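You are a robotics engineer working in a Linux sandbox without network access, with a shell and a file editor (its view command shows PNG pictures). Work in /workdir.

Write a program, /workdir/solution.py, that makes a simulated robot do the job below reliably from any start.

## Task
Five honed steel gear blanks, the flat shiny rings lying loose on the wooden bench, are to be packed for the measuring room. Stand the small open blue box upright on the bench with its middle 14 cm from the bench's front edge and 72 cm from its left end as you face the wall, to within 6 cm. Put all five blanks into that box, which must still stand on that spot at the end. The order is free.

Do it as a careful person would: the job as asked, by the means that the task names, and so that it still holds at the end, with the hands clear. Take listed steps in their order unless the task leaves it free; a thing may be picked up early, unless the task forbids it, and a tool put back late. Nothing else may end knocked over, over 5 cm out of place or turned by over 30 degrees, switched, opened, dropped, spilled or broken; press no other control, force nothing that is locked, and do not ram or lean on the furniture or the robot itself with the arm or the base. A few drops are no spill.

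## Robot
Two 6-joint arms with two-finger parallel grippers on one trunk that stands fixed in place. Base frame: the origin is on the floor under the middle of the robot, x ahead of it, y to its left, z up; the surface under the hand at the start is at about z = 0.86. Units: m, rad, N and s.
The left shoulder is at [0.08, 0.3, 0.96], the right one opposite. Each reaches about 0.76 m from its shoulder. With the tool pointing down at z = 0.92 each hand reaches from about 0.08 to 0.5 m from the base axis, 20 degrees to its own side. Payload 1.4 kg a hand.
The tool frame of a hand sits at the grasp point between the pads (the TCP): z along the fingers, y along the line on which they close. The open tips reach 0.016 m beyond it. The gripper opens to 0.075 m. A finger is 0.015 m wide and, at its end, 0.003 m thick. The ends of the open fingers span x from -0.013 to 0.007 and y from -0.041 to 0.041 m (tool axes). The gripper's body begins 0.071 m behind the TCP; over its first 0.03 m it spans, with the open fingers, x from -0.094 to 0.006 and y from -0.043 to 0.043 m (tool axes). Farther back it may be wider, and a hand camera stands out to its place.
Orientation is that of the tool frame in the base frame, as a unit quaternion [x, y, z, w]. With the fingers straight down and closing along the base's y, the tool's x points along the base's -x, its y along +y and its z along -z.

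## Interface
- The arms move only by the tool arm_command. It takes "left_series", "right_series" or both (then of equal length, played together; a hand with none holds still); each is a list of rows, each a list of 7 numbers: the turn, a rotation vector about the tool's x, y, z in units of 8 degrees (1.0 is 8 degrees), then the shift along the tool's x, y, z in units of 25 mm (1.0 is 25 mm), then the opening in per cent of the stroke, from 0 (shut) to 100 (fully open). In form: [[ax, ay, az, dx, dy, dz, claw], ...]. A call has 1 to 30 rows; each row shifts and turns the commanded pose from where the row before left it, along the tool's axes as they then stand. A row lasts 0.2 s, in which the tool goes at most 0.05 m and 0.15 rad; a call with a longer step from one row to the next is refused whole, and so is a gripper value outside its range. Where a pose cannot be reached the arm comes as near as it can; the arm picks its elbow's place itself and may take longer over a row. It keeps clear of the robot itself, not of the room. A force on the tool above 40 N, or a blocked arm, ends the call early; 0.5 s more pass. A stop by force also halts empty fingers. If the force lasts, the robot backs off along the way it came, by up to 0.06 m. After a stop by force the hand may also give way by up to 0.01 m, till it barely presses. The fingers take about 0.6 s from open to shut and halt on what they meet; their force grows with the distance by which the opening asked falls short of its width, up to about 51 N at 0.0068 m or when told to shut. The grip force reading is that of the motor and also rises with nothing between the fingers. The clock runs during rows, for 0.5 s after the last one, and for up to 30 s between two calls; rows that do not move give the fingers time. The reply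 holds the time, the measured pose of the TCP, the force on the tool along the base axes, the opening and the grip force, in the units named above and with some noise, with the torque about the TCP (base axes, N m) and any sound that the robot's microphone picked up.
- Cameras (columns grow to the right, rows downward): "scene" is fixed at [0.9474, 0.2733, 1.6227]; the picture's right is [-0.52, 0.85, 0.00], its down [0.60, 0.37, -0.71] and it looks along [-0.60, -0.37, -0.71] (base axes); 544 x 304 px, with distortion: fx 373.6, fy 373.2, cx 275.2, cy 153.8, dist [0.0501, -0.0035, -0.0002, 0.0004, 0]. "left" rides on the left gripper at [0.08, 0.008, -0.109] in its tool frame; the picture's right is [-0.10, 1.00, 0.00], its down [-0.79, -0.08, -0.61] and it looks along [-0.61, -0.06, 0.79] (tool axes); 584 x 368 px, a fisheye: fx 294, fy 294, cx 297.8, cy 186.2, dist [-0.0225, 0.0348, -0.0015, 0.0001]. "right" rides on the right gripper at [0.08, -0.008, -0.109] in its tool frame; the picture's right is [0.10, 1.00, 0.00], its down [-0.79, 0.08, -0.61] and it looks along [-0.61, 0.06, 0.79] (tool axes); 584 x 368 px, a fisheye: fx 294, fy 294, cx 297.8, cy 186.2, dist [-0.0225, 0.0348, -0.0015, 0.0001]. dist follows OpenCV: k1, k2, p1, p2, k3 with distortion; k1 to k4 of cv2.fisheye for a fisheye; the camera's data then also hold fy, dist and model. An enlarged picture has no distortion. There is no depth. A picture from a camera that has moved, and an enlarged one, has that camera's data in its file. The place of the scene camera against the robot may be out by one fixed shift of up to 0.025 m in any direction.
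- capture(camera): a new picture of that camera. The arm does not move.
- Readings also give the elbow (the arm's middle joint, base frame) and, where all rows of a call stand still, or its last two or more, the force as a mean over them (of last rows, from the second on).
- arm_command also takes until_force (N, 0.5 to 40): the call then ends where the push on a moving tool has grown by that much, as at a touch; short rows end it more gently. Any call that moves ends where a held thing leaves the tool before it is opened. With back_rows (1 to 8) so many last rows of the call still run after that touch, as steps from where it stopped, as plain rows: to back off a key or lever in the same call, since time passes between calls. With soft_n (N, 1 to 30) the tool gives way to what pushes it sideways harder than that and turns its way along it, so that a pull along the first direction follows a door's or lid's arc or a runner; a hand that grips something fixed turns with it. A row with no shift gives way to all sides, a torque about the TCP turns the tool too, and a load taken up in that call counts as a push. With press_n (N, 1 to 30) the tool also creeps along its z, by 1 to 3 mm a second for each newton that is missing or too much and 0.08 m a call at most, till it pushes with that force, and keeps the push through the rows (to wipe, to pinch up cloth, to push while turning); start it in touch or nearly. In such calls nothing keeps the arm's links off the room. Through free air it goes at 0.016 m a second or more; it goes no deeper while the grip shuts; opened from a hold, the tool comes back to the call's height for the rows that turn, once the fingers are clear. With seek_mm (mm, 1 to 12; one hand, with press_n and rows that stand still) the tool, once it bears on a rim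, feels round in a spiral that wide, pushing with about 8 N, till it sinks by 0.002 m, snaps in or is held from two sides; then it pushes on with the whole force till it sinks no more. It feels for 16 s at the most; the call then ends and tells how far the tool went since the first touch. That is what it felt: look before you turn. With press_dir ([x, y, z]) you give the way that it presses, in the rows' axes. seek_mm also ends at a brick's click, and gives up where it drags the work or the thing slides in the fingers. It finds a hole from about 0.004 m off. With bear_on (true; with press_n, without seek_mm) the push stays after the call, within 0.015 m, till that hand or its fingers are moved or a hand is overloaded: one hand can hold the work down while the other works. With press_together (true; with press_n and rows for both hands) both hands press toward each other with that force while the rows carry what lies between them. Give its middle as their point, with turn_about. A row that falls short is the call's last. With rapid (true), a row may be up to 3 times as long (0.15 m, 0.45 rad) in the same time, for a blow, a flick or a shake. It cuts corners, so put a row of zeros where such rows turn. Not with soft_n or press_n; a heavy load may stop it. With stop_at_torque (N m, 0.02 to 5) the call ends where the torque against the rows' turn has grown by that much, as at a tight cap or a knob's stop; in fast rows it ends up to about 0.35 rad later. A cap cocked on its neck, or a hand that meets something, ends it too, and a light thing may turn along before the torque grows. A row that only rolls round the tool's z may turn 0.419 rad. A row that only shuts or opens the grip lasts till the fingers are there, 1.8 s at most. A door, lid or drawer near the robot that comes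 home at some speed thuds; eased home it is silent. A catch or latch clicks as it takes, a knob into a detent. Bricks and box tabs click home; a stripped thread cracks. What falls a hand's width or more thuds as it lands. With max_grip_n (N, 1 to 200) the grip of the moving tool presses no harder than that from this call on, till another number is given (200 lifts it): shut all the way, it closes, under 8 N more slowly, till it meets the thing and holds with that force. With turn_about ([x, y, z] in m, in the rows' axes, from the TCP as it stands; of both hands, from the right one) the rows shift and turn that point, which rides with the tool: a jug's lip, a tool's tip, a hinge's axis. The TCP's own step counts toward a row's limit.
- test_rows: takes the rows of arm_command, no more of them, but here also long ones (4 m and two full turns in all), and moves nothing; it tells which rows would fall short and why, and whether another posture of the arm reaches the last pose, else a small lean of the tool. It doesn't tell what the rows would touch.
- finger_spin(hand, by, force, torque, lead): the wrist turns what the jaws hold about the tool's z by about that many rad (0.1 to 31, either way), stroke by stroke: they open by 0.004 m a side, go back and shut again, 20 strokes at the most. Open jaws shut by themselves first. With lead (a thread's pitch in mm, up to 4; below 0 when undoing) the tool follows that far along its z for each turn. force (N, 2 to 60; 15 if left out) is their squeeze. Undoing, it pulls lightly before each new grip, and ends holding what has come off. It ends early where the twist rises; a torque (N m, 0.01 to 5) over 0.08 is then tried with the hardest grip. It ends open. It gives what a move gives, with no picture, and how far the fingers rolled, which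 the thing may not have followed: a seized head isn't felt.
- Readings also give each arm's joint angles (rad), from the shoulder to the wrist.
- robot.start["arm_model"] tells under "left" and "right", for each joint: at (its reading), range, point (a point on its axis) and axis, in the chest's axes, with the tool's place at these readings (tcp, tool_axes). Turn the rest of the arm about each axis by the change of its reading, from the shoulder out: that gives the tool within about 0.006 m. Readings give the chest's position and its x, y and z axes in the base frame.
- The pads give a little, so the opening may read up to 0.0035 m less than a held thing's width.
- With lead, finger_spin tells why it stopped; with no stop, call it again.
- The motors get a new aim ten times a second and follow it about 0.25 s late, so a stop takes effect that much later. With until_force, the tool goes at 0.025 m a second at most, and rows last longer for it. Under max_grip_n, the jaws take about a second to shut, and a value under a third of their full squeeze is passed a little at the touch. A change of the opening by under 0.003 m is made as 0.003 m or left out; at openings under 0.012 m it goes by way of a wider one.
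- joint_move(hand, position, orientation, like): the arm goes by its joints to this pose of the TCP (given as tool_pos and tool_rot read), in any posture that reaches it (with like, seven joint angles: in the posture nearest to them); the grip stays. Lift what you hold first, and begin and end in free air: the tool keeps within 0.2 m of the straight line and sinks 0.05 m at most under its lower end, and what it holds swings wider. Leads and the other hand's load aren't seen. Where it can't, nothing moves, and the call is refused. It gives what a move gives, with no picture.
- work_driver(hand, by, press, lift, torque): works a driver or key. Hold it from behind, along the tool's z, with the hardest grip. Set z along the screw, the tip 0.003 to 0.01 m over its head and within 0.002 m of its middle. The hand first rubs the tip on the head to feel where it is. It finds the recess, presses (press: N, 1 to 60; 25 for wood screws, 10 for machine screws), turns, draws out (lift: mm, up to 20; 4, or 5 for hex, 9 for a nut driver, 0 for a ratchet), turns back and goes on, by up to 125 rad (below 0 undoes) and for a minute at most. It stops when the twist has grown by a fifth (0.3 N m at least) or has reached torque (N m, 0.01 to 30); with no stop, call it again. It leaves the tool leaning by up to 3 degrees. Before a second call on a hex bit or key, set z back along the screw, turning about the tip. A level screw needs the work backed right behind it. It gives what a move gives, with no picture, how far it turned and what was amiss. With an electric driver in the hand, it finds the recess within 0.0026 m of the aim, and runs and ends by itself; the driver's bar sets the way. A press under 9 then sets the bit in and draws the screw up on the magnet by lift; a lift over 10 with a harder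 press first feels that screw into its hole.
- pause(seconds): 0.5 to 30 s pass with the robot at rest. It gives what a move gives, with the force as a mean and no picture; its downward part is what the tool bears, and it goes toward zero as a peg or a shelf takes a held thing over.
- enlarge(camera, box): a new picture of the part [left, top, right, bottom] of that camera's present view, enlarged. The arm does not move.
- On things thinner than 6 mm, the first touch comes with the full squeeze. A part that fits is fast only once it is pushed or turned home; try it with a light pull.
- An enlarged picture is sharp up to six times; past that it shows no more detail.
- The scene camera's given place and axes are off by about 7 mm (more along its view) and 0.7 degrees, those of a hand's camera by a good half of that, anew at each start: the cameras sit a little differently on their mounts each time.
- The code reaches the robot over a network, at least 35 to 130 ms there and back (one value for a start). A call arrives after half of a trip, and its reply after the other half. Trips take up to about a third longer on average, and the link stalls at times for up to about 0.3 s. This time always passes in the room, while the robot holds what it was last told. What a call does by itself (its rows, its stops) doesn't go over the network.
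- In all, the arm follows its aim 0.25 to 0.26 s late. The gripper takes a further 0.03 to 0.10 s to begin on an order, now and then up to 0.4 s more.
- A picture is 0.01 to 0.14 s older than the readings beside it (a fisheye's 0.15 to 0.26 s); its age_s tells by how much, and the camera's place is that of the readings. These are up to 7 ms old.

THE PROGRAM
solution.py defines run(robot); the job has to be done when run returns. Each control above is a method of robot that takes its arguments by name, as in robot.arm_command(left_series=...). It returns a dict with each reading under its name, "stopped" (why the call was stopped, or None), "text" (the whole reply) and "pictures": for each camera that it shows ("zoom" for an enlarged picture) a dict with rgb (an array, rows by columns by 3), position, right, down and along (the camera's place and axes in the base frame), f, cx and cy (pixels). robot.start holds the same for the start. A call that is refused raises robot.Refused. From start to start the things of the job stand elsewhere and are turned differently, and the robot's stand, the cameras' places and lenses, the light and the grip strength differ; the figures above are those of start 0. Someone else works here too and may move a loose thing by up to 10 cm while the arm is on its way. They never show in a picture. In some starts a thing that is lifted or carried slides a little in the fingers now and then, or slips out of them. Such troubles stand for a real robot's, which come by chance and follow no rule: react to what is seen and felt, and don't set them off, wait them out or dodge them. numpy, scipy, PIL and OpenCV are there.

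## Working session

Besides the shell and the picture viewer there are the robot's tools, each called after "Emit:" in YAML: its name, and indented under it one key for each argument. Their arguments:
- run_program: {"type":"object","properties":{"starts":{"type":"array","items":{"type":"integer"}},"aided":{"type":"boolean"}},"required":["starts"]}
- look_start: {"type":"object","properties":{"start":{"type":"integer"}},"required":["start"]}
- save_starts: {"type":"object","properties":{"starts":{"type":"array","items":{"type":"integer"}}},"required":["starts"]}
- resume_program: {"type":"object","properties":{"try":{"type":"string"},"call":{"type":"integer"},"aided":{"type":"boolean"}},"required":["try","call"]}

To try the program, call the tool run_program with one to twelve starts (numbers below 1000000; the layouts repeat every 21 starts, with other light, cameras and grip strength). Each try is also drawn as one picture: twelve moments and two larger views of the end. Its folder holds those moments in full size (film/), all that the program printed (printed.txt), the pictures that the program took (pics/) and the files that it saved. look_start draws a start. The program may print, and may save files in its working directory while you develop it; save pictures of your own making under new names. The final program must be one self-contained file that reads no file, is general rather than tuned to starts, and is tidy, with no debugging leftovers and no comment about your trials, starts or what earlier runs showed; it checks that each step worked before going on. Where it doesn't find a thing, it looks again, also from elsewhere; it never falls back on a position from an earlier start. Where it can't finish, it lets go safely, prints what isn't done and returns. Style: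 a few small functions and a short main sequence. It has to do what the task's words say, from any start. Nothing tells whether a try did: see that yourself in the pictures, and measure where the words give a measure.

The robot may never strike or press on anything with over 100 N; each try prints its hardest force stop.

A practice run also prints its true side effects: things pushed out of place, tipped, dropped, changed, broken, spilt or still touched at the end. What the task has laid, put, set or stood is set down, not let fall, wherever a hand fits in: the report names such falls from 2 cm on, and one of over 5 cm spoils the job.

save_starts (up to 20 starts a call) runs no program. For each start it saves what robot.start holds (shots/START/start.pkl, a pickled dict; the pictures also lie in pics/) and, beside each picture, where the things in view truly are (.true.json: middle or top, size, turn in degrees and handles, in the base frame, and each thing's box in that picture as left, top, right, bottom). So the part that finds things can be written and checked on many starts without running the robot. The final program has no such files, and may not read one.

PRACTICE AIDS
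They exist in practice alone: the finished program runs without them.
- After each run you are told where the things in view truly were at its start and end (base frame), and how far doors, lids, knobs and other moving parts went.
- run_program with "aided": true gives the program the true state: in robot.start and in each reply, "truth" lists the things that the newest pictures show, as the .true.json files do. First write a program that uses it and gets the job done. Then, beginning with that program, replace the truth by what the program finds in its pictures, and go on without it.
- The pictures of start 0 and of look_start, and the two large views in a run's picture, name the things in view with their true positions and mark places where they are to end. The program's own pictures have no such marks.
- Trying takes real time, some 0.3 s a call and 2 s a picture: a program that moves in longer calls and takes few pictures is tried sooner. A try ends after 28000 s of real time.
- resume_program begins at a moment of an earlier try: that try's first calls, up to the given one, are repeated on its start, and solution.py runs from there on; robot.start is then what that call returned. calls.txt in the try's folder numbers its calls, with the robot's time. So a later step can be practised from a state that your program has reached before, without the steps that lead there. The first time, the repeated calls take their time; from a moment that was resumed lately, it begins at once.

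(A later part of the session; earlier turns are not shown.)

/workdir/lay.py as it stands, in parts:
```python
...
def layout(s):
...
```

```bash
cd /workdir && ls -la . src runs viz | head -120 && cat src/p1_see.py
```

```text
.:
total 104
drwxr-xr-x  8 agent agent 4096 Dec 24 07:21 .
drwxr-xr-x 22 root  root  4096 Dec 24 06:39 ..
-rw-r--r--  1 agent agent 2173 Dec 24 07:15 an1.py
-rw-r--r--  1 agent agent 2228 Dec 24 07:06 base.py
-rw-r--r--  1 agent agent 1083 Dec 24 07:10 cam.py
-rw-r--r--  1 agent agent  762 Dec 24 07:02 edges.py
-rw-r--r--  1 agent agent  562 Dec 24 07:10 feat.py
-rw-r--r--  1 agent agent  664 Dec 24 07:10 feat2.py
-rw-r--r--  1 agent agent 2774 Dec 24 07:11 fitr.py
-rw-r--r--  1 agent agent 1121 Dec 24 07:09 geo.py
-rw-r--r--  1 agent agent 2001 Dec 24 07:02 kin.py
-rw-r--r--  1 agent agent  716 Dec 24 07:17 lay.py
-rw-r--r--  1 agent agent  438 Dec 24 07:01 mont.py
drwxr-xr-x  2 agent agent 4096 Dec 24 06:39 pics
-rw-r--r--  1 agent agent  906 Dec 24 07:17 reach.py
drwxr-xr-x 12 agent agent 4096 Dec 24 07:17 runs
drwxr-xr-x 42 agent agent 4096 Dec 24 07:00 shots
-rw-r--r--  1 agent agent  764 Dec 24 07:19 showlog.py
-rw-r--r--  1 agent agent 4961 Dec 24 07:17 solution.py
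drwxr-xr-x  2 agent agent 4096 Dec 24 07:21 src
drwxr-xr-x  3 agent agent 4096 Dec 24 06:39 start0
-rw-r--r--  1 agent agent  590 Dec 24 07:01 summ.py
-rw-r--r--  1 agent agent  677 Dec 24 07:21 t_scene.py
-rw-r--r--  1 agent agent  633 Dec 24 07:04 tile.py
drwxr-xr-x  2 agent agent 4096 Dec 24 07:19 viz

runs:
total 48
drwxr-xr-x 12 agent agent 4096 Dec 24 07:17 .
drwxr-xr-x  8 agent agent 4096 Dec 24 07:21 ..
drwxr-xr-x  4 agent agent 4096 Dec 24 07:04 003_start8
drwxr-xr-x  4 agent agent 4096 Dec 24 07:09 004_start7
drwxr-xr-x  4 agent agent 4096 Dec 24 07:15 005_start1
drwxr-xr-x  4 agent agent 4096 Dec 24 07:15 005_start11
drwxr-xr-x  4 agent agent 4096 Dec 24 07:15 005_start13
drwxr-xr-x  4 agent agent 4096 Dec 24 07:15 005_start26
drwxr-xr-x  4 agent agent 4096 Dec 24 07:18 006_start17
drwxr-xr-x  4 agent agent 4096 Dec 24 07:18 006_start18
drwxr-xr-x  4 agent agent 4096 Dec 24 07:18 006_start33
drwxr-xr-x  4 agent agent 4096 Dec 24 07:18 006_start35

src:
total 20
drwxr-xr-x 2 agent agent  4096 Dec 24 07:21 .
drwxr-xr-x 8 agent agent  4096 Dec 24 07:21 ..
-rw-r--r-- 1 agent agent 12048 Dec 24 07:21 p1_see.py

viz:
total 17572
drwxr-xr-x 2 agent agent    4096 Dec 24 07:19 .
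drwxr-xr-x 8 agent agent    4096 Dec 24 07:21 ..
-rw-r--r-- 1 agent agent 3329050 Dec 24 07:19 a.png
-rw-r--r-- 1 agent agent 2999701 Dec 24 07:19 b.png
-rw-r--r-- 1 agent agent 1849802 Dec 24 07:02 e.png
-rw-r--r-- 1 agent agent 3248071 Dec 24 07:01 scenes0.png
-rw-r--r-- 1 agent agent 3271445 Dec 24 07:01 scenes1.png
-rw-r--r-- 1 agent agent 3277041 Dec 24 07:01 scenes2.png
"""Stand the blue box on its spot on the bench and stack the five gear blanks in it.

The arms' readings are a few degrees off, so every grasp and every set-down is aimed with the
hand's own camera: the outline of a blank or of the box gives its place relative to the fingers
and, since both stand level on the bench, also the hand's true lean and height.
"""
import itertools

import cv2
import numpy as np
from scipy import ndimage
from scipy.spatial.transform import Rotation

# The job (m).
BLANKS = 5
FROM_FRONT, FROM_LEFT, SPOT_TOLERANCE = 0.14, 0.72, 0.06
BENCH = 0.86

# The things (m). A blank's frame lies in its top face, the box's in its underside.
RADIUS, BORE, THICK = 0.042, 0.015, 0.012
BOX_HALF, BOX_HEIGHT, BOX_CORNER, BOX_WALL = np.array([0.05, 0.065]), 0.08, 0.008, 0.0025
RIM = BENCH + BOX_HEIGHT

# The gripper (m, tool frame). A finger is a wedge: far edge x and thickness at each z.
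STROKE = 0.075
FINGER_NEAR = 0.006
FINGER_Z = np.array([-0.06, -0.05, -0.046, -0.033, -0.02, 0.0, 0.016])
FINGER_FAR = np.array([-0.096, -0.096, -0.075, -0.052, -0.04, -0.021, -0.006])
FINGER_THICK = np.array([0.031, 0.028, 0.026, 0.02, 0.014, 0.007, 0.003])
CAMERA = np.array([0.087, 0.0, -0.118])

# Parts of a hand's picture that are enlarged, as fractions of its width and height.
CLOSE, WIDE = (0.26, 0.0, 0.75, 0.62), (0.17, 0.0, 0.84, 0.8)


class Failed(Exception):
    """A step did not work."""


# ---------------------------------------------------------------- geometry

def frame(position=(0, 0, 0), turn=(0, 0, 0)):
    pose = np.eye(4)
    pose[:3, :3] = cv2.Rodrigues(np.array(turn, float))[0]
    pose[:3, 3] = position
    return pose


def apply(pose, points):
    return np.asarray(points) @ pose[:3, :3].T + pose[:3, 3]


def shifted(pose, x=0.0, y=0.0, z=0.0):
    return frame((x, y, z)) @ pose


def turn_of(pose):
    return Rotation.from_matrix(pose[:3, :3]).as_rotvec()


def yaw_of(pose):
    return np.arctan2(-pose[0, 1], pose[1, 1])


def tool(position, yaw, tilt):
    """Tool pose with the fingers leaning forward by tilt and closing level, across the yaw."""
    return frame(position, (0, 0, yaw)) @ frame(turn=(0, np.pi - tilt, 0))


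def finger_points(opening, side):
    """Points on the edges of one finger, in the tool frame."""
    z = np.linspace(FINGER_Z[0], FINGER_Z[-1], 20)
    edges = itertools.product((np.full(len(z), FINGER_NEAR), np.interp(z, FINGER_Z, FINGER_FAR)),
                              (0 * z, np.interp(z, FINGER_Z, FINGER_THICK)))
    return np.vstack([np.c_[x, side * (opening / 2 + y), z] for x, y in edges])


# ---------------------------------------------------------------- seeing

class View:
    """A picture and its camera; hidden marks the pixels that the hand covers."""

    def __init__(self, picture):
        axes = np.array([picture['right'], picture['down'], picture['along']]).T
        self.pose = frame(picture['position'], Rotation.from_matrix(axes).as_rotvec())
        self.focal = np.array([picture['f'], picture.get('fy', picture['f'])])
        self.centre = np.array([picture['cx'], picture['cy']])
        self.fisheye = picture.get('model') == 'fisheye'
        self.dist = np.array(picture.get('dist', (0, 0)))[:4 if self.fisheye else 2]
        self.logs = np.log(cv2.GaussianBlur(picture['rgb'].astype(np.float32), (0, 0), 0.7) + 8)
        self.warmth = self.logs @ np.float32([1, -0.6, -0.4])
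        self.blueness = self.logs @ np.float32([-0.5, -0.5, 1])
        self.hidden = np.zeros(self.warmth.shape, np.uint8)

    def pixels(self, points):
        local = (np.asarray(points) - self.pose[:3, 3]) @ self.pose[:3, :3]
        side, ahead = np.linalg.norm(local[..., :2], axis=-1, keepdims=True) + 1e-9, local[..., 2:]
        r = np.arctan2(side, ahead) if self.fisheye else np.minimum(side / np.maximum(ahead, 1e-6), 3)
        r = r * np.polyval(np.r_[self.dist[::-1], 1], r * r)
        return local[..., :2] / side * r * self.focal + self.centre

    def hide(self, points):
        hull = cv2.convexHull(self.pixels(points).astype(np.int32))
        cv2.fillConvexPoly(self.hidden, hull, 1)
        cv2.polylines(self.hidden, [hull], True, 1, 7)

    def sample(self, image, pixels):
        """The image at these pixels; NaN where hidden or outside."""
        pixels = pixels.astype(np.float32)
        return cv2.remap(np.where(self.hidden, np.float32('nan'), image), pixels[..., 0], pixels[..., 1],
                         cv2.INTER_LINEAR, borderValue=np.nan)

    def from_above(self, image, xs, ys, z):
        grid = np.stack(np.meshgrid(xs, ys, [z], indexing='ij'), -1)[:, :, 0]
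        return self.sample(image, self.pixels(grid))


def edge_targets(view, image, points, tangents, outward, span):
    """Across each outline point, the place where the image rises most steeply going outward."""
    here = view.pixels(points)
    normal = (view.pixels(points + 1e-4 * tangents) - here)[:, ::-1] * (1, -1)
    normal *= np.sign(np.sum((view.pixels(points + 1e-4 * outward) - here) * normal, 1))[:, None]
    normal /= np.linalg.norm(normal, axis=1, keepdims=True) + 1e-12
    steps = np.arange(-span - 3, span + 3.1, 0.5)
    profile = view.sample(image, here[:, None] + steps[:, None] * normal[:, None])
    slope = np.nan_to_num(5 * ndimage.gaussian_filter1d(profile, 2, order=1, truncate=3))
    slope *= np.maximum(1 - 0.4 * (steps / span) ** 2, 0) * (abs(steps) <= span)
    strength = slope.max(1)
    peak = np.maximum(slope - 0.7 * strength[:, None], 0) * (abs(steps - steps[slope.argmax(1), None]) < 2.1)
    offset = peak @ steps / (peak.sum(1) + 1e-9)
    return here + offset[:, None] * normal, normal, strength, np.isfinite(profile[:, len(steps) // 2])


def fit_outline(view, image, outline, pose, freedom, contrast, span):
    """Shift and turn pose until its outline lies on the picture's edges.

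    Returns the pose and the share of the visible outline that the picture confirms."""
    def placed(change):
        return frame(pose[:3, 3] + change[:3], change[3:]) @ frame(-pose[:3, 3]) @ pose

    change = np.zeros(6)
    for span in np.maximum(span * 0.7 ** np.arange(9), 3):
        now = placed(change)
        points, tangents, outward = outline(apply(np.linalg.inv(now), view.pose[:3, 3]))
        target, normal, strength, visible = edge_targets(
            view, image, apply(now, points), tangents @ now[:3, :3].T, outward @ now[:3, :3].T, span)
        trust = np.clip(strength / contrast - 0.5, 0, 1)

        def miss(change):
            return np.sum((view.pixels(apply(placed(change), points)) - target) * normal, 1)

        for scale in (span / 2, span / 3, span / 4):
            error = miss(change)
            slopes = np.stack([(miss(change + d) - error) * 1e3 for d in np.diag(freedom) * 1e-3], 1)
            weight = trust / (1 + (error / scale) ** 2) ** 2 / 4
            change = change - freedom * np.linalg.solve(
                slopes.T @ (slopes * weight[:, None]) + np.eye(6), slopes.T @ (weight * error) + change / freedom)
    return placed(change), np.sum(trust * (abs(miss(change)) < 1.5)) / max(visible.sum(), 0.45 * len(points))


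def blank_outline(camera):
    angle = np.linspace(0, 2 * np.pi, 72, endpoint=False)
    out = np.c_[np.cos(angle), np.sin(angle), 0 * angle]
    along = np.cross((0, 0, 1), out)
    return np.r_[out * RADIUS, out[::2] * BORE], np.r_[along, along[::2]], np.r_[out, -out[::2]]


def box_outline(camera):
    """The box's silhouette as seen from this camera position (in the box's frame)."""
    angle = np.linspace(0, 2 * np.pi, 64, endpoint=False) + np.pi / 64
    round_out = np.c_[np.cos(angle), np.sin(angle)]
    corners = np.sign(round_out) * (BOX_HALF - BOX_CORNER) + BOX_CORNER * round_out
    flat_out = np.repeat([[1, 0], [0, 1], [-1, 0], [0, -1]], 20, 0)
    along = np.tile(np.linspace(-1, 1, 20), 4)[:, None] * flat_out[:, ::-1] * (BOX_HALF - BOX_CORNER)
    plan, out = np.r_[flat_out * BOX_HALF + along, corners[::4]], np.r_[flat_out, round_out[::4]]
    out = np.c_[out, np.zeros(len(out))]
    far = np.sum((camera[:2] - plan) * out[:, :2], 1) < 0
    points, tangents = [np.c_[plan, far * BOX_HEIGHT]], [np.cross((0, 0, 1), out)]
    outward = [np.c_[0.01 * out[:, :2], 2 * far - 1]]
    bearing = np.angle((corners - camera[:2]) @ (1, 1j) / (-camera[:2] @ (1, 1j)))
    for i in (bearing.argmin(), bearing.argmax()):
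        points.append(np.c_[np.tile(corners[i], (14, 1)), np.linspace(0.005, BOX_HEIGHT - 0.003, 14)])
        tangents.append(np.tile((0, 0, 1), (14, 1)))
        outward.append(np.tile((*round_out[i], 0), (14, 1)))
    return np.vstack(points), np.vstack(tangents), np.vstack(outward)


def fit_blank(view, guess, slack=0.012):
    """The blank near guess, or None. Its face differs in tint from whatever lies around it."""
    distance = np.linalg.norm(guess[:3, 3] - view.pose[:3, 3])
    face = view.sample(view.warmth, view.pixels(apply(guess, blank_outline(None)[0][None, :72] * 0.68)))
    if np.isfinite(face).sum() < 10:
        return None
    pose, score = fit_outline(view, abs(view.warmth - np.nanmedian(face)), blank_outline, guess,
                              np.array([0.02, 0.02, 0.015, 0.08, 0.08, 1e-4]), 0.035,
                              slack * view.focal[0] / distance)
    view.score = score
    return pose if score > 0.55 else None


def fit_box(view, guess, slack=0.012, lean=0.08):
    distance = np.linalg.norm(guess[:3, 3] - view.pose[:3, 3])
    return fit_outline(view, -np.minimum(view.blueness, 1.0), box_outline, guess,
                       np.array([0.03, 0.03, lean / 5, lean, lean, 0.4]), 0.1, slack * view.focal[0] / distance)


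def find_blanks(view, front):
    """Rough places of the blanks on the bench: a cool annulus round a warm hole, on warm wood."""
    step = 0.003
    xs, ys = np.arange(front - 0.06, 0.86, step), np.arange(-0.72, 0.72, step)
    image = view.from_above(view.warmth, xs, ys, BENCH + THICK)
    seen = np.isfinite(image).astype(np.float32)
    offsets = np.add.outer(np.arange(-19, 20), 1j * np.arange(-19, 20)) * step

    def mean(inner, outer, sector=None):
        zone = (abs(offsets) >= inner) & (abs(offsets) < outer)
        if sector is not None:
            zone &= np.floor(np.angle(offsets) / (np.pi / 4)) % 8 == sector
        zone = np.float32(zone / zone.sum())
        cover = cv2.filter2D(seen, -1, zone)
        return np.where(cover > 0.5, cv2.filter2D(np.nan_to_num(image), -1, zone) / np.maximum(cover, 0.5), np.nan)

    face = np.array([mean(0.02, 0.037, s) for s in range(8)])
    around = np.array([mean(0.046, 0.055, s) for s in range(8)])
    hole = np.sort(np.nan_to_num(mean(0, 0.011) - face), 0)[2]
    edge = np.sort(np.nan_to_num(around - face), 0)[3]
    score = cv2.GaussianBlur(np.float32(np.minimum(hole, edge) + 0.3 * np.minimum(hole, 0.1)), (0, 0), 0.7)
    score[xs < front - 0.015] = 0
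    peaks = np.argwhere((score == ndimage.maximum_filter(score, 25)) & (score > 0.055))
    view.scores = sorted([score[i, j] for i, j in peaks], reverse=True)
    return [np.array([xs[i], ys[j]]) for i, j in sorted(peaks, key=lambda p: -score[tuple(p)])]


def find_box(view, lean):
    """The upright box in this picture, or None: the deep blue patch whose outline fits."""
    xs, ys = np.arange(0.25, 0.95, 0.004), np.arange(-0.65, 0.65, 0.004)
    blue = np.nan_to_num(view.from_above(view.blueness, xs, ys, BENCH + BOX_HEIGHT / 2)) > 0.7
    labels, count = ndimage.label(ndimage.binary_opening(blue, iterations=6))
    fits = []
    for label in np.argsort(-np.bincount(labels.ravel())[1:])[:2] + 1:
        cells = np.argwhere(labels == label)
        spots = np.c_[xs[cells[:, 0]], ys[cells[:, 1]], np.full(len(cells), BENCH + BOX_HEIGHT / 2)]
        x, y, _ = np.average(spots, 0, np.linalg.norm(spots - view.pose[:3, 3], axis=1) ** -3)
        fits += [fit_box(view, frame((x, y, BENCH), (0, 0, yaw)), 0.03, lean) for yaw in np.arange(6) * np.pi / 6]
    pose, score = max(fits, key=lambda fit: fit[1], default=(None, 0))
    view.score = score
    return pose if score > 0.6 else None
```

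```bash
cd /workdir && cat kin.py lay.py base.py t_scene.py showlog.py tile.py && cat solution.py
```

```text
import numpy as np, pickle
from scipy.spatial.transform import Rotation as Rot
IDX=[0,1,3,4,5,6]
class Kin:
    def __init__(s,m,chest):
        s.at=np.array(m['at'])[IDX]; s.lim=np.array(m['range'])[IDX]
        s.pt=np.array(m['point'])[IDX]+chest; s.ax=np.array(m['axis'],float)[IDX]
        s.ax/=np.linalg.norm(s.ax,axis=1)[:,None]
        s.tcp=np.array(m['tcp'])+chest; s.R=Rot.from_matrix(np.array(m['tool_axes']).T).as_matrix()
    def fk(s,q):
        R=np.eye(3);t=np.zeros(3);P=[];A=[]
        for i in range(6):
            P.append(R@s.pt[i]+t);A.append(R@s.ax[i])
            Ri=Rot.from_rotvec(s.ax[i]*(q[i]-s.at[i])).as_matrix()
            t=t+R@(s.pt[i]-Ri@s.pt[i]);R=R@Ri
        return R@s.tcp+t,R@s.R,np.array(P),np.array(A)
    def ik(s,p,R,q=None,n=60):
        q=s.at.copy() if q is None else q.copy()
        for _ in range(n):
            p0,R0,P,A=s.fk(q)
            e=np.r_[p-p0,0.2*Rot.from_matrix(R@R0.T).as_rotvec()]
            if np.linalg.norm(e)<2e-4: return q,True
            J=np.vstack([np.cross(A,p0-P).T,0.2*A.T])
            dq=J.T@np.linalg.solve(J@J.T+1e-4*np.eye(6),e)
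            dq*=min(1,0.4/np.abs(dq).max())
            q=np.clip(q+dq,s.lim[:,0],s.lim[:,1])
        return q,False
def ori(yaw,tilt):
    return Rot.from_euler('z',yaw,degrees=True).as_matrix()@Rot.from_euler('y',-tilt,degrees=True).as_matrix()@np.diag([-1.,1,-1])
if __name__=='__main__':
    d=pickle.load(open('shots/0/start.pkl','rb'))
    k=Kin(d['arm_model']['left'],np.array(d['chest position']))
    print(k.fk(k.at)[:2], ori(0,30))
    for z in [0.875,0.93,0.98,1.05]:
      print('z',z)
      for yaw in [0,20,40,60,90]:
        out=[]
        for tilt in [0,10,15,20,25,30,35,40,50,60]:
            q=None;mx=0
            for r in np.arange(0.3,0.8,0.01):
                q,ok=k.ik(np.array([0.06+r,0.3,z]),ori(yaw,tilt),q)
                if ok and q[2]>0.3: mx=r
                elif mx: break
            out.append(round(float(mx),2))
        print('  yaw',yaw,out)
import json,numpy as np
def layout(s):
    th={}
    for k in range(s%21,40,21):
      for c in ['scene','left','right']:
        for t in json.load(open(f'/workdir/shots/{k}/pics/000_{c}.true.json'))['things']:
            th[(t['name'],tuple(t.get('centre',t.get('top',[0]))))]=t
    T=list(th.values())
    top=[t['top'] for t in T if 'bench top' in t['name']]
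    top=top[0] if top else [0.79,-0.13,0.86]
    box=[t for t in T if t['name']=='sample box'][0]
    return dict(goal=np.array([top[0]-0.26,top[1]+0.08]),box=np.array(box['centre'][:2]),yaw=(box['yaw']+90)%180-90,rings=np.array([t['centre'][:2] for t in T if 'blank' in t['name']]),trays=np.array([t['centre'][:2] for t in T if 'tray' in t['name']]))
import numpy as np, cv2, pickle
from scipy.spatial.transform import Rotation as Rot
np.set_printoptions(precision=4,suppress=True,linewidth=160)
def ori(yaw,tilt):
    return Rot.from_euler('z',yaw,degrees=True).as_matrix()@Rot.from_euler('y',-tilt,degrees=True).as_matrix()@np.diag([-1.,1,-1])
class Arm:
    def __init__(s,robot,side):
        s.robot=robot;s.side=side;s.r=robot.start
        s.p,s.R=s.pose();s.claw=100
    def pose(s):
        return np.array(s.r[s.side+'_tool_pos']),Rot.from_quat(s.r[s.side+'_tool_rot']).as_matrix()
    def rows(s,p,R,step=0.03,turn=0.12):
        rv=Rot.from_matrix(s.R.T@R).as_rotvec()
        n=max(1,int(np.ceil(max(np.linalg.norm(p-s.p)/step,np.linalg.norm(rv)/turn))))
        out=[];Rc=s.R
        for i in range(n):
            out.append([*(rv/n/np.radians(8)),*(Rc.T@(p-s.p)/n/0.025),s.claw]);Rc=Rc@Rot.from_rotvec(rv/n).as_matrix()
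        s.p=np.array(p);s.R=R
        return [[float(x) for x in r] for r in out]
    def go(s,p,R=None,claw=None,step=0.03,still=0,**kw):
        if claw is not None:s.claw=claw
        rows=s.rows(np.array(p,float),s.R if R is None else R,step)+[[0,0,0,0,0,0,s.claw]]*still
        for i in range(0,len(rows),30):
            s.r=s.robot.arm_command(**{s.side+'_series':rows[i:i+30]},**kw)
        p,R=s.pose()
        print(s.side,'t',s.r['time'],'cmd',s.p,'err',p-s.p,np.degrees(Rot.from_matrix(R@s.R.T).as_rotvec()),'F',s.r[s.side+'_contact_force'],'w',s.r[s.side+'_grip_width'],s.r[s.side+'_finger_force'],s.r['stopped'],list(s.r['pictures']))
        return s.r
def project(pic,P):
    c=(np.atleast_2d(P)-pic['position'])@np.array([pic['right'],pic['down'],pic['along']]).T
    return c[:,:2]/c[:,2:]*pic['f']+[pic['cx'],pic['cy']]
def zoom(robot,P,w=90,h=50):
    u,v=project(robot.start['pictures']['scene'],P)[0]
    return robot.enlarge(camera='scene',box=[int(u-w/2),int(v-h/2),int(u+w/2),int(v+h/2)])
LOG=[]
def snap(robot,arm,tag=''):
    r=robot.capture(camera=arm.side)
    LOG.append(dict(tag=tag,side=arm.side,pic=r['pictures'][arm.side],r={k:v for k,v in arm.r.items() if k not in('pictures','text')},truth=r.get('truth'),cmd=(arm.p.copy(),arm.R.copy())))
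    return r
def dump():
    pickle.dump(LOG,open('log.pkl','wb'))
import sys,time,pickle;sys.path.insert(0,'src')
from p1_see import *
from lay import layout
np.set_printoptions(precision=3,suppress=True,linewidth=170)
for s in range(40):
    d=pickle.load(open(f'shots/{s}/start.pkl','rb'));v=View(d['pictures']['scene']);l=layout(s)
    t=time.time();B=find_blanks(v,l['goal'][0]-0.14);t1=time.time()-t
    dd=[np.linalg.norm(l['rings']-b,axis=1).min() for b in B]
    t=time.time();b=find_box(v,0.02);t2=time.time()-t
    print(s,'%.1f %.1f'%(t1,t2),[('%.2f'%sc)+('' if x<0.05 else '!!') for sc,x in zip(v.scores,dd)],'box %.2f'%v.score,None if b is None else (b[:3,3]-[*l['box'],0.86],round((np.degrees(yaw_of(b))-l['yaw']+90)%180-90,1)))
import sys,pickle,cv2,numpy as np
out,nc,W=sys.argv[1],int(sys.argv[2]),int(sys.argv[3]);tags=sys.argv[4].split(',')
ims=[]
for f in sys.argv[5:]:
    for i,l in enumerate(pickle.load(open(f+'/log.pkl','rb'))):
        if l['tag'] in tags:
            im=l['pic']['rgb'][:,:,::-1]
            if l['tag']!='scene': im=im[::-1,::-1]
            im=cv2.resize(im,None,fx=W/im.shape[1],fy=W/im.shape[1],interpolation=cv2.INTER_AREA)
            cv2.putText(im,f"{f.split('_')[-1]} {i} {l['tag']}",(5,16),0,0.5,(0,255,255),1);ims.append(im)
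rows=[]
for i in range(0,len(ims),nc):
    r=ims[i:i+nc];H=max(x.shape[0] for x in r);o=np.zeros((H,W*nc,3),np.uint8)
    for k,x in enumerate(r):o[:x.shape[0],k*W:(k+1)*W]=x
    rows.append(o)
cv2.imwrite(out,np.vstack(rows))
import sys,cv2,numpy as np
out=sys.argv[1];nc=int(sys.argv[2]);sc=float(sys.argv[3]);fs=sys.argv[4:]
ims=[]
for f in fs:
    im=cv2.imread(f)
    if 'left' in f.split('/')[-1] or 'right' in f.split('/')[-1]: im=im[::-1,::-1]
    im=cv2.resize(im,None,fx=sc,fy=sc,interpolation=cv2.INTER_AREA if sc<1 else cv2.INTER_CUBIC)
    cv2.putText(im,f.split('/')[-1][:-4],(5,16),0,0.5,(0,255,255),1);ims.append(im)
H=max(i.shape[0] for i in ims);W=max(i.shape[1] for i in ims)
nr=(len(ims)+nc-1)//nc
o=np.zeros((H*nr,W*nc,3),np.uint8)
for k,i in enumerate(ims):
    o[k//nc*H:k//nc*H+i.shape[0],k%nc*W:k%nc*W+i.shape[1]]=i
cv2.imwrite(out,o)
import numpy as np, cv2, pickle
from scipy.spatial.transform import Rotation as Rot
np.set_printoptions(precision=4,suppress=True,linewidth=160)
def ori(yaw,tilt):
    return Rot.from_euler('z',yaw,degrees=True).as_matrix()@Rot.from_euler('y',-tilt,degrees=True).as_matrix()@np.diag([-1.,1,-1])
class Arm:
    def __init__(s,robot,side):
        s.robot=robot;s.side=side;s.r=robot.start
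        s.p,s.R=s.pose();s.claw=100
    def pose(s):
        return np.array(s.r[s.side+'_tool_pos']),Rot.from_quat(s.r[s.side+'_tool_rot']).as_matrix()
    def rows(s,p,R,step=0.03,turn=0.12):
        rv=Rot.from_matrix(s.R.T@R).as_rotvec()
        n=max(1,int(np.ceil(max(np.linalg.norm(p-s.p)/step,np.linalg.norm(rv)/turn))))
        out=[];Rc=s.R
        for i in range(n):
            out.append([*(rv/n/np.radians(8)),*(Rc.T@(p-s.p)/n/0.025),s.claw]);Rc=Rc@Rot.from_rotvec(rv/n).as_matrix()
        s.p=np.array(p);s.R=R
        return [[float(x) for x in r] for r in out]
    def go(s,p,R=None,claw=None,step=0.03,still=0,**kw):
        if claw is not None:s.claw=claw
        rows=s.rows(np.array(p,float),s.R if R is None else R,step)+[[0,0,0,0,0,0,s.claw]]*still
        for i in range(0,len(rows),30):
            s.r=s.robot.arm_command(**{s.side+'_series':rows[i:i+30]},**kw)
        p,R=s.pose()
        print(s.side,'t',s.r['time'],'cmd',s.p,'err',p-s.p,np.degrees(Rot.from_matrix(R@s.R.T).as_rotvec()),'F',s.r[s.side+'_contact_force'],'w',s.r[s.side+'_grip_width'],s.r[s.side+'_finger_force'],s.r['stopped'],list(s.r['pictures']))
        return s.r
def project(pic,P):
    c=(np.atleast_2d(P)-pic['position'])@np.array([pic['right'],pic['down'],pic['along']]).T
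    return c[:,:2]/c[:,2:]*pic['f']+[pic['cx'],pic['cy']]
def zoom(robot,P,w=90,h=50):
    u,v=project(robot.start['pictures']['scene'],P)[0]
    return robot.enlarge(camera='scene',box=[int(u-w/2),int(v-h/2),int(u+w/2),int(v+h/2)])
LOG=[]
def snap(robot,arm,tag=''):
    r=robot.capture(camera=arm.side)
    LOG.append(dict(tag=tag,side=arm.side,pic=r['pictures'][arm.side],r={k:v for k,v in arm.r.items() if k not in('pictures','text')},truth=r.get('truth'),cmd=(arm.p.copy(),arm.R.copy())))
    return r
def dump():
    pickle.dump(LOG,open('log.pkl','wb'))
IDX=[0,1,3,4,5,6]
class Kin:
    def __init__(s,m,chest):
        s.at=np.array(m['at'])[IDX]; s.lim=np.array(m['range'])[IDX]
        s.pt=np.array(m['point'])[IDX]+chest; s.ax=np.array(m['axis'],float)[IDX]
        s.ax/=np.linalg.norm(s.ax,axis=1)[:,None]
        s.tcp=np.array(m['tcp'])+chest; s.R=Rot.from_matrix(np.array(m['tool_axes']).T).as_matrix()
    def fk(s,q):
        R=np.eye(3);t=np.zeros(3);P=[];A=[]
        for i in range(6):
            P.append(R@s.pt[i]+t);A.append(R@s.ax[i])
            Ri=Rot.from_rotvec(s.ax[i]*(q[i]-s.at[i])).as_matrix()
            t=t+R@(s.pt[i]-Ri@s.pt[i]);R=R@Ri
        return R@s.tcp+t,R@s.R,np.array(P),np.array(A)
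    def ik(s,p,R,q=None,n=60):
        q=s.at.copy() if q is None else q.copy()
        for _ in range(n):
            p0,R0,P,A=s.fk(q)
            e=np.r_[p-p0,0.2*Rot.from_matrix(R@R0.T).as_rotvec()]
            if np.linalg.norm(e)<2e-4: return q,True
            J=np.vstack([np.cross(A,p0-P).T,0.2*A.T])
            dq=J.T@np.linalg.solve(J@J.T+1e-4*np.eye(6),e)
            dq*=min(1,0.4/np.abs(dq).max())
            q=np.clip(q+dq,s.lim[:,0],s.lim[:,1])
        return q,False
def run(robot):
    A={s:Arm(robot,s) for s in('left','right')}
    K={s:Kin(robot.start['arm_model'][s],np.array(robot.start['chest position'])) for s in A}
    LOG.append(dict(tag='start',model=robot.start['arm_model'],truth=robot.start['truth']))
    def go(a,p,R,claw=100,tag='move'):
        q,ok=K[a.side].ik(np.array(p),R)
        if not ok or q[2]<0.3: print('skip',p);return False
        a.go(p,R,claw=claw,still=1)
        return True
    def log(tag,a,pic): LOG.append(dict(tag=tag,side=a.side,pic=pic,r={k:v for k,v in a.r.items() if k not in('pictures','text')}))
    for s,a in A.items(): go(a,a.p+[0,0,0.1],ori(0,15))
    for s,a in A.items():
        sg=1 if s=='left' else -1
        go(a,[0.42,0.4*sg,1.0],ori(0,10))
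        log('tips',a,robot.enlarge(camera=s,box=[170,70,430,230])['pictures']['zoom'])
        go(a,[0.30,0.46*sg,1.04],ori(-10*sg,25))
        log('rest',a,robot.capture(camera=s)['pictures'][s])
    log('scene',a,robot.capture(camera='scene')['pictures']['scene'])
    b=[t for t in robot.start['truth'] if 'box' in t['name']][0];c=np.array(b['centre'])
    a=A['right'];be=np.arctan2(c[1]+0.3,c[0]-0.06);u=np.array([np.cos(be),np.sin(be),0])
    go(a,[0.4,-0.25,1.02],ori(20,25))
    for back,z,tl,claw in [(0.2,1.02,30,100),(0.08,1.02,38,100),(0.03,0.98,45,50),(0.0,0.975,42,35)]:
        p=c-back*u;p[2]=z
        if go(a,p,ori(np.degrees(be),tl),claw):
            log('box',a,robot.capture(camera='right')['pictures']['right'])
            log('boxz',a,robot.enlarge(camera='right',box=[110,0,480,300])['pictures']['zoom'])
    dump()
```

View /workdir/start0/pics/000_scene.png

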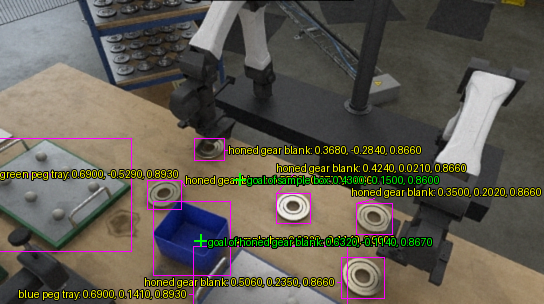

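```bash
cd /workdir && python showlog.py viz/a.png 4 480 tips,rest,scene,box,boxz runs/006_start17 && cat shots/0/pics/000_scene.true.json | head -c 3500; python - <<'E'
from lay import layout
import numpy as np
np.set_printoptions(precision=3,suppress=True,linewidth=200)
print()
for s in range(21):
    l=layout(s);print(s,'goal',l['goal'],'box',l['box'],round(l['yaw']),'rings',l['rings'].tolist(),'trays',l['trays'].tolist())
E
```

```text
{"time_s": 0.0, "things": [{"name": "sample box", "centre": [0.632, -0.114, 0.9], "size": [0.1, 0.13, 0.08], "yaw": -173.0, "tilt": 0, "foot_top_z": [0.86, 0.94], "box": [153, 201, 230, 275]}, {"name": "checking bench top", "top": [0.69, -0.23, 0.86], "size": [1.56, 0.76], "yaw": 90.0}, {"name": "honed gear blank", "centre": [0.35, 0.202, 0.866], "size": [0.084, 0.083, 0.012], "yaw": 81.0, "tilt": 0, "foot_top_z": [0.86, 0.872], "box": [356, 203, 392, 234]}, {"name": "honed gear blank", "centre": [0.506, 0.235, 0.866], "size": [0.084, 0.083, 0.012], "yaw": -17.0, "tilt": 0, "foot_top_z": [0.86, 0.872], "box": [341, 257, 384, 298]}, {"name": "honed gear blank", "centre": [0.368, -0.284, 0.866], "size": [0.084, 0.083, 0.011], "yaw": -74.0, "tilt": 0, "foot_top_z": [0.86, 0.871], "box": [194, 138, 224, 160]}, {"name": "honed gear blank", "centre": [0.559, -0.277, 0.866], "size": [0.084, 0.083, 0.012], "yaw": 178.0, "tilt": 0, "foot_top_z": [0.86, 0.872], "box": [147, 180, 181, 209]}, {"name": "honed gear blank", "centre": [0.424, 0.021, 0.866], "size": [0.084, 0.083, 0.012], "yaw": -64.0, "tilt": 0, "foot_top_z": [0.86, 0.872], "box": [276, 193, 310, 223]}, {"name": "sponge", "centre": [0.69, 0.386, 0.876], "corners": [[0.645, 0.416, 0.863], [0.645, 0.356, 0.863], [0.735, 0.356, 0.889], [0.735, 0.416, 0.863]], "top_z": 0.892}, {"name": "blue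 peg tray", "centre": [0.69, 0.141, 0.893], "size": [0.33, 0.21, 0.065], "yaw": -90.0, "tilt": 0, "foot_top_z": [0.86, 0.925], "handles": [[0.69, 0.299, 0.92], [0.69, -0.017, 0.92]], "box": [193, 246, 347, 308]}, {"name": "chip brush", "centre": [0.701, 0.48, 0.89], "size": [0.212, 0.036, 0.06], "yaw": -180.0, "tilt": 0, "foot_top_z": [0.86, 0.92], "handles": [[0.65, 0.48, 0.91]]}, {"name": "green peg tray", "centre": [0.69, -0.529, 0.893], "size": [0.33, 0.21, 0.065], "yaw": -90.0, "tilt": 0, "foot_top_z": [0.86, 0.925], "handles": [[0.69, -0.371, 0.92], [0.69, -0.687, 0.92]], "box": [-2, 138, 131, 251]}]}
0 goal [ 0.43 -0.15] box [ 0.632 -0.114] 7 rings [[0.35, 0.202], [0.506, 0.235], [0.368, -0.284], [0.559, -0.277], [0.424, 0.021]] trays [[0.69, 0.141], [0.69, -0.529]]
1 goal [ 0.53 -0.05] box [ 0.674 -0.128] 23 rings [[0.438, 0.257], [0.569, 0.216], [0.469, -0.241], [0.571, -0.29], [0.501, 0.1]] trays [[0.751, -0.465]]
2 goal [0.48 0.  ] box [ 0.628 -0.05 ] -90 rings [[0.379, 0.269], [0.508, 0.28], [0.399, -0.191], [0.513, -0.18], [0.437, 0.129]] trays [[0.688, -0.415], [0.688, 0.255]]
3 goal [ 0.48 -0.05] box [ 0.681 -0.131] -36 rings [[0.373, 0.19], [0.497, 0.221], [0.383, -0.219], [0.499, -0.255], [0.433, 0.1]] trays [[0.683, 0.205], [0.683, -0.465]]
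4 goal [0.48 0.  ] box [ 0.68  -0.083] -90 rings [[0.383, 0.189], [0.53, 0.298], [0.381, -0.226], [0.528, -0.163], [0.49, 0.117]] trays [[0.74, 0.222]]
5 goal [0.48 0.  ] box [ 0.646 -0.053] 11 rings [[0.407, 0.359], [0.563, 0.338], [0.403, -0.226], [0.553, -0.225], [0.484, 0.144]] trays [[0.74, 0.295], [0.74, -0.375]]
6 goal [ 0.43 -0.05] box [ 0.628 -0.061] 37 rings [[0.359, 0.278], [0.468, 0.22], [0.334, -0.23], [0.523, -0.225], [0.409, 0.097]] trays [[0.635, -0.465], [0.635, 0.205]]
7 goal [0.53 0.  ] box [ 0.728 -0.061] 88 rings [[0.434, 0.166], [0.602, 0.24], [0.42, -0.159], [0.592, -0.226], [0.54, 0.121]] trays [[0.79, 0.226], [0.79, -0.444]]
8 goal [ 0.48 -0.1 ] box [ 0.684 -0.156] -42 rings [[0.373, 0.207], [0.505, 0.229], [0.381, -0.248], [0.5, -0.323], [0.401, 0.069]] trays [[0.682, 0.155], [0.682, -0.515]]
9 goal [0.48 0.  ] box [ 0.693 -0.046] -29 rings [[0.374, 0.24], [0.503, 0.278], [0.396, -0.285], [0.543, -0.176], [0.437, 0.141]] trays [[0.684, 0.255], [0.684, -0.415]]
10 goal [ 0.48 -0.05] box [ 0.627 -0.032] -76 rings [[0.424, 0.306], [0.545, 0.231], [0.449, -0.232], [0.596, -0.2], [0.476, 0.086]] trays [[0.74, -0.445], [0.74, 0.225]]
11 goal [0.48 0.1 ] box [0.678 0.069] -89 rings [[0.421, 0.345], [0.535, 0.327], [0.381, -0.196], [0.551, -0.223], [0.49, 0.222]] trays [[0.74, -0.343], [0.74, 0.327]]
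12 goal [ 0.48 -0.05] box [ 0.693 -0.183] 1 rings [[0.438, 0.183], [0.56, 0.163], [0.439, -0.367], [0.569, -0.412], [0.49, 0.073]] trays [[0.74, 0.178]]
13 goal [ 0.53 -0.05] box [ 0.631 -0.06 ] 68 rings [[0.439, 0.303], [0.59, 0.262], [0.444, -0.198], [0.595, -0.23], [0.55, 0.108]] trays [[0.79, 0.24], [0.79, -0.43]]
14 goal [0.53 0.05] box [0.639 0.039] 61 rings [[0.442, 0.304], [0.607, 0.347], [0.477, -0.174], [0.602, -0.206], [0.567, 0.211]] trays [[0.79, 0.341], [0.79, -0.329]]
15 goal [0.53 0.05] box [ 0.665 -0.015] -7 rings [[0.437, 0.29], [0.557, 0.319], [0.439, -0.265], [0.538, -0.136], [0.48, 0.189]] trays [[0.747, 0.305], [0.747, -0.365]]
16 goal [ 0.48 -0.1 ] box [ 0.671 -0.071] 26 rings [[0.381, 0.208], [0.563, 0.217], [0.465, -0.282], [0.656, -0.245], [0.504, 0.075]] trays [[0.74, 0.193], [0.74, -0.477]]
17 goal [0.53 0.05] box [ 0.588 -0.051] 18 rings [[0.423, 0.315], [0.543, 0.328], [0.447, -0.116], [0.552, -0.264], [0.521, 0.188]] trays [[0.749, -0.365], [0.749, 0.305]]
18 goal [0.48 0.  ] box [ 0.581 -0.057] 62 rings [[0.389, 0.282], [0.549, 0.291], [0.406, -0.294], [0.556, -0.302], [0.504, 0.171]] trays [[0.74, 0.292], [0.74, -0.378]]
19 goal [0.48 0.  ] box [ 0.688 -0.047] -85 rings [[0.398, 0.283], [0.512, 0.271], [0.403, -0.153], [0.5, -0.309], [0.451, 0.139]] trays [[0.698, -0.415], [0.698, 0.255]]
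20 goal [0.48 0.  ] box [ 0.693 -0.063] -90 rings [[0.391, 0.267], [0.518, 0.282], [0.43, -0.313], [0.5, -0.164], [0.462, 0.124]] trays [[0.698, 0.255], [0.698, -0.415]]
```

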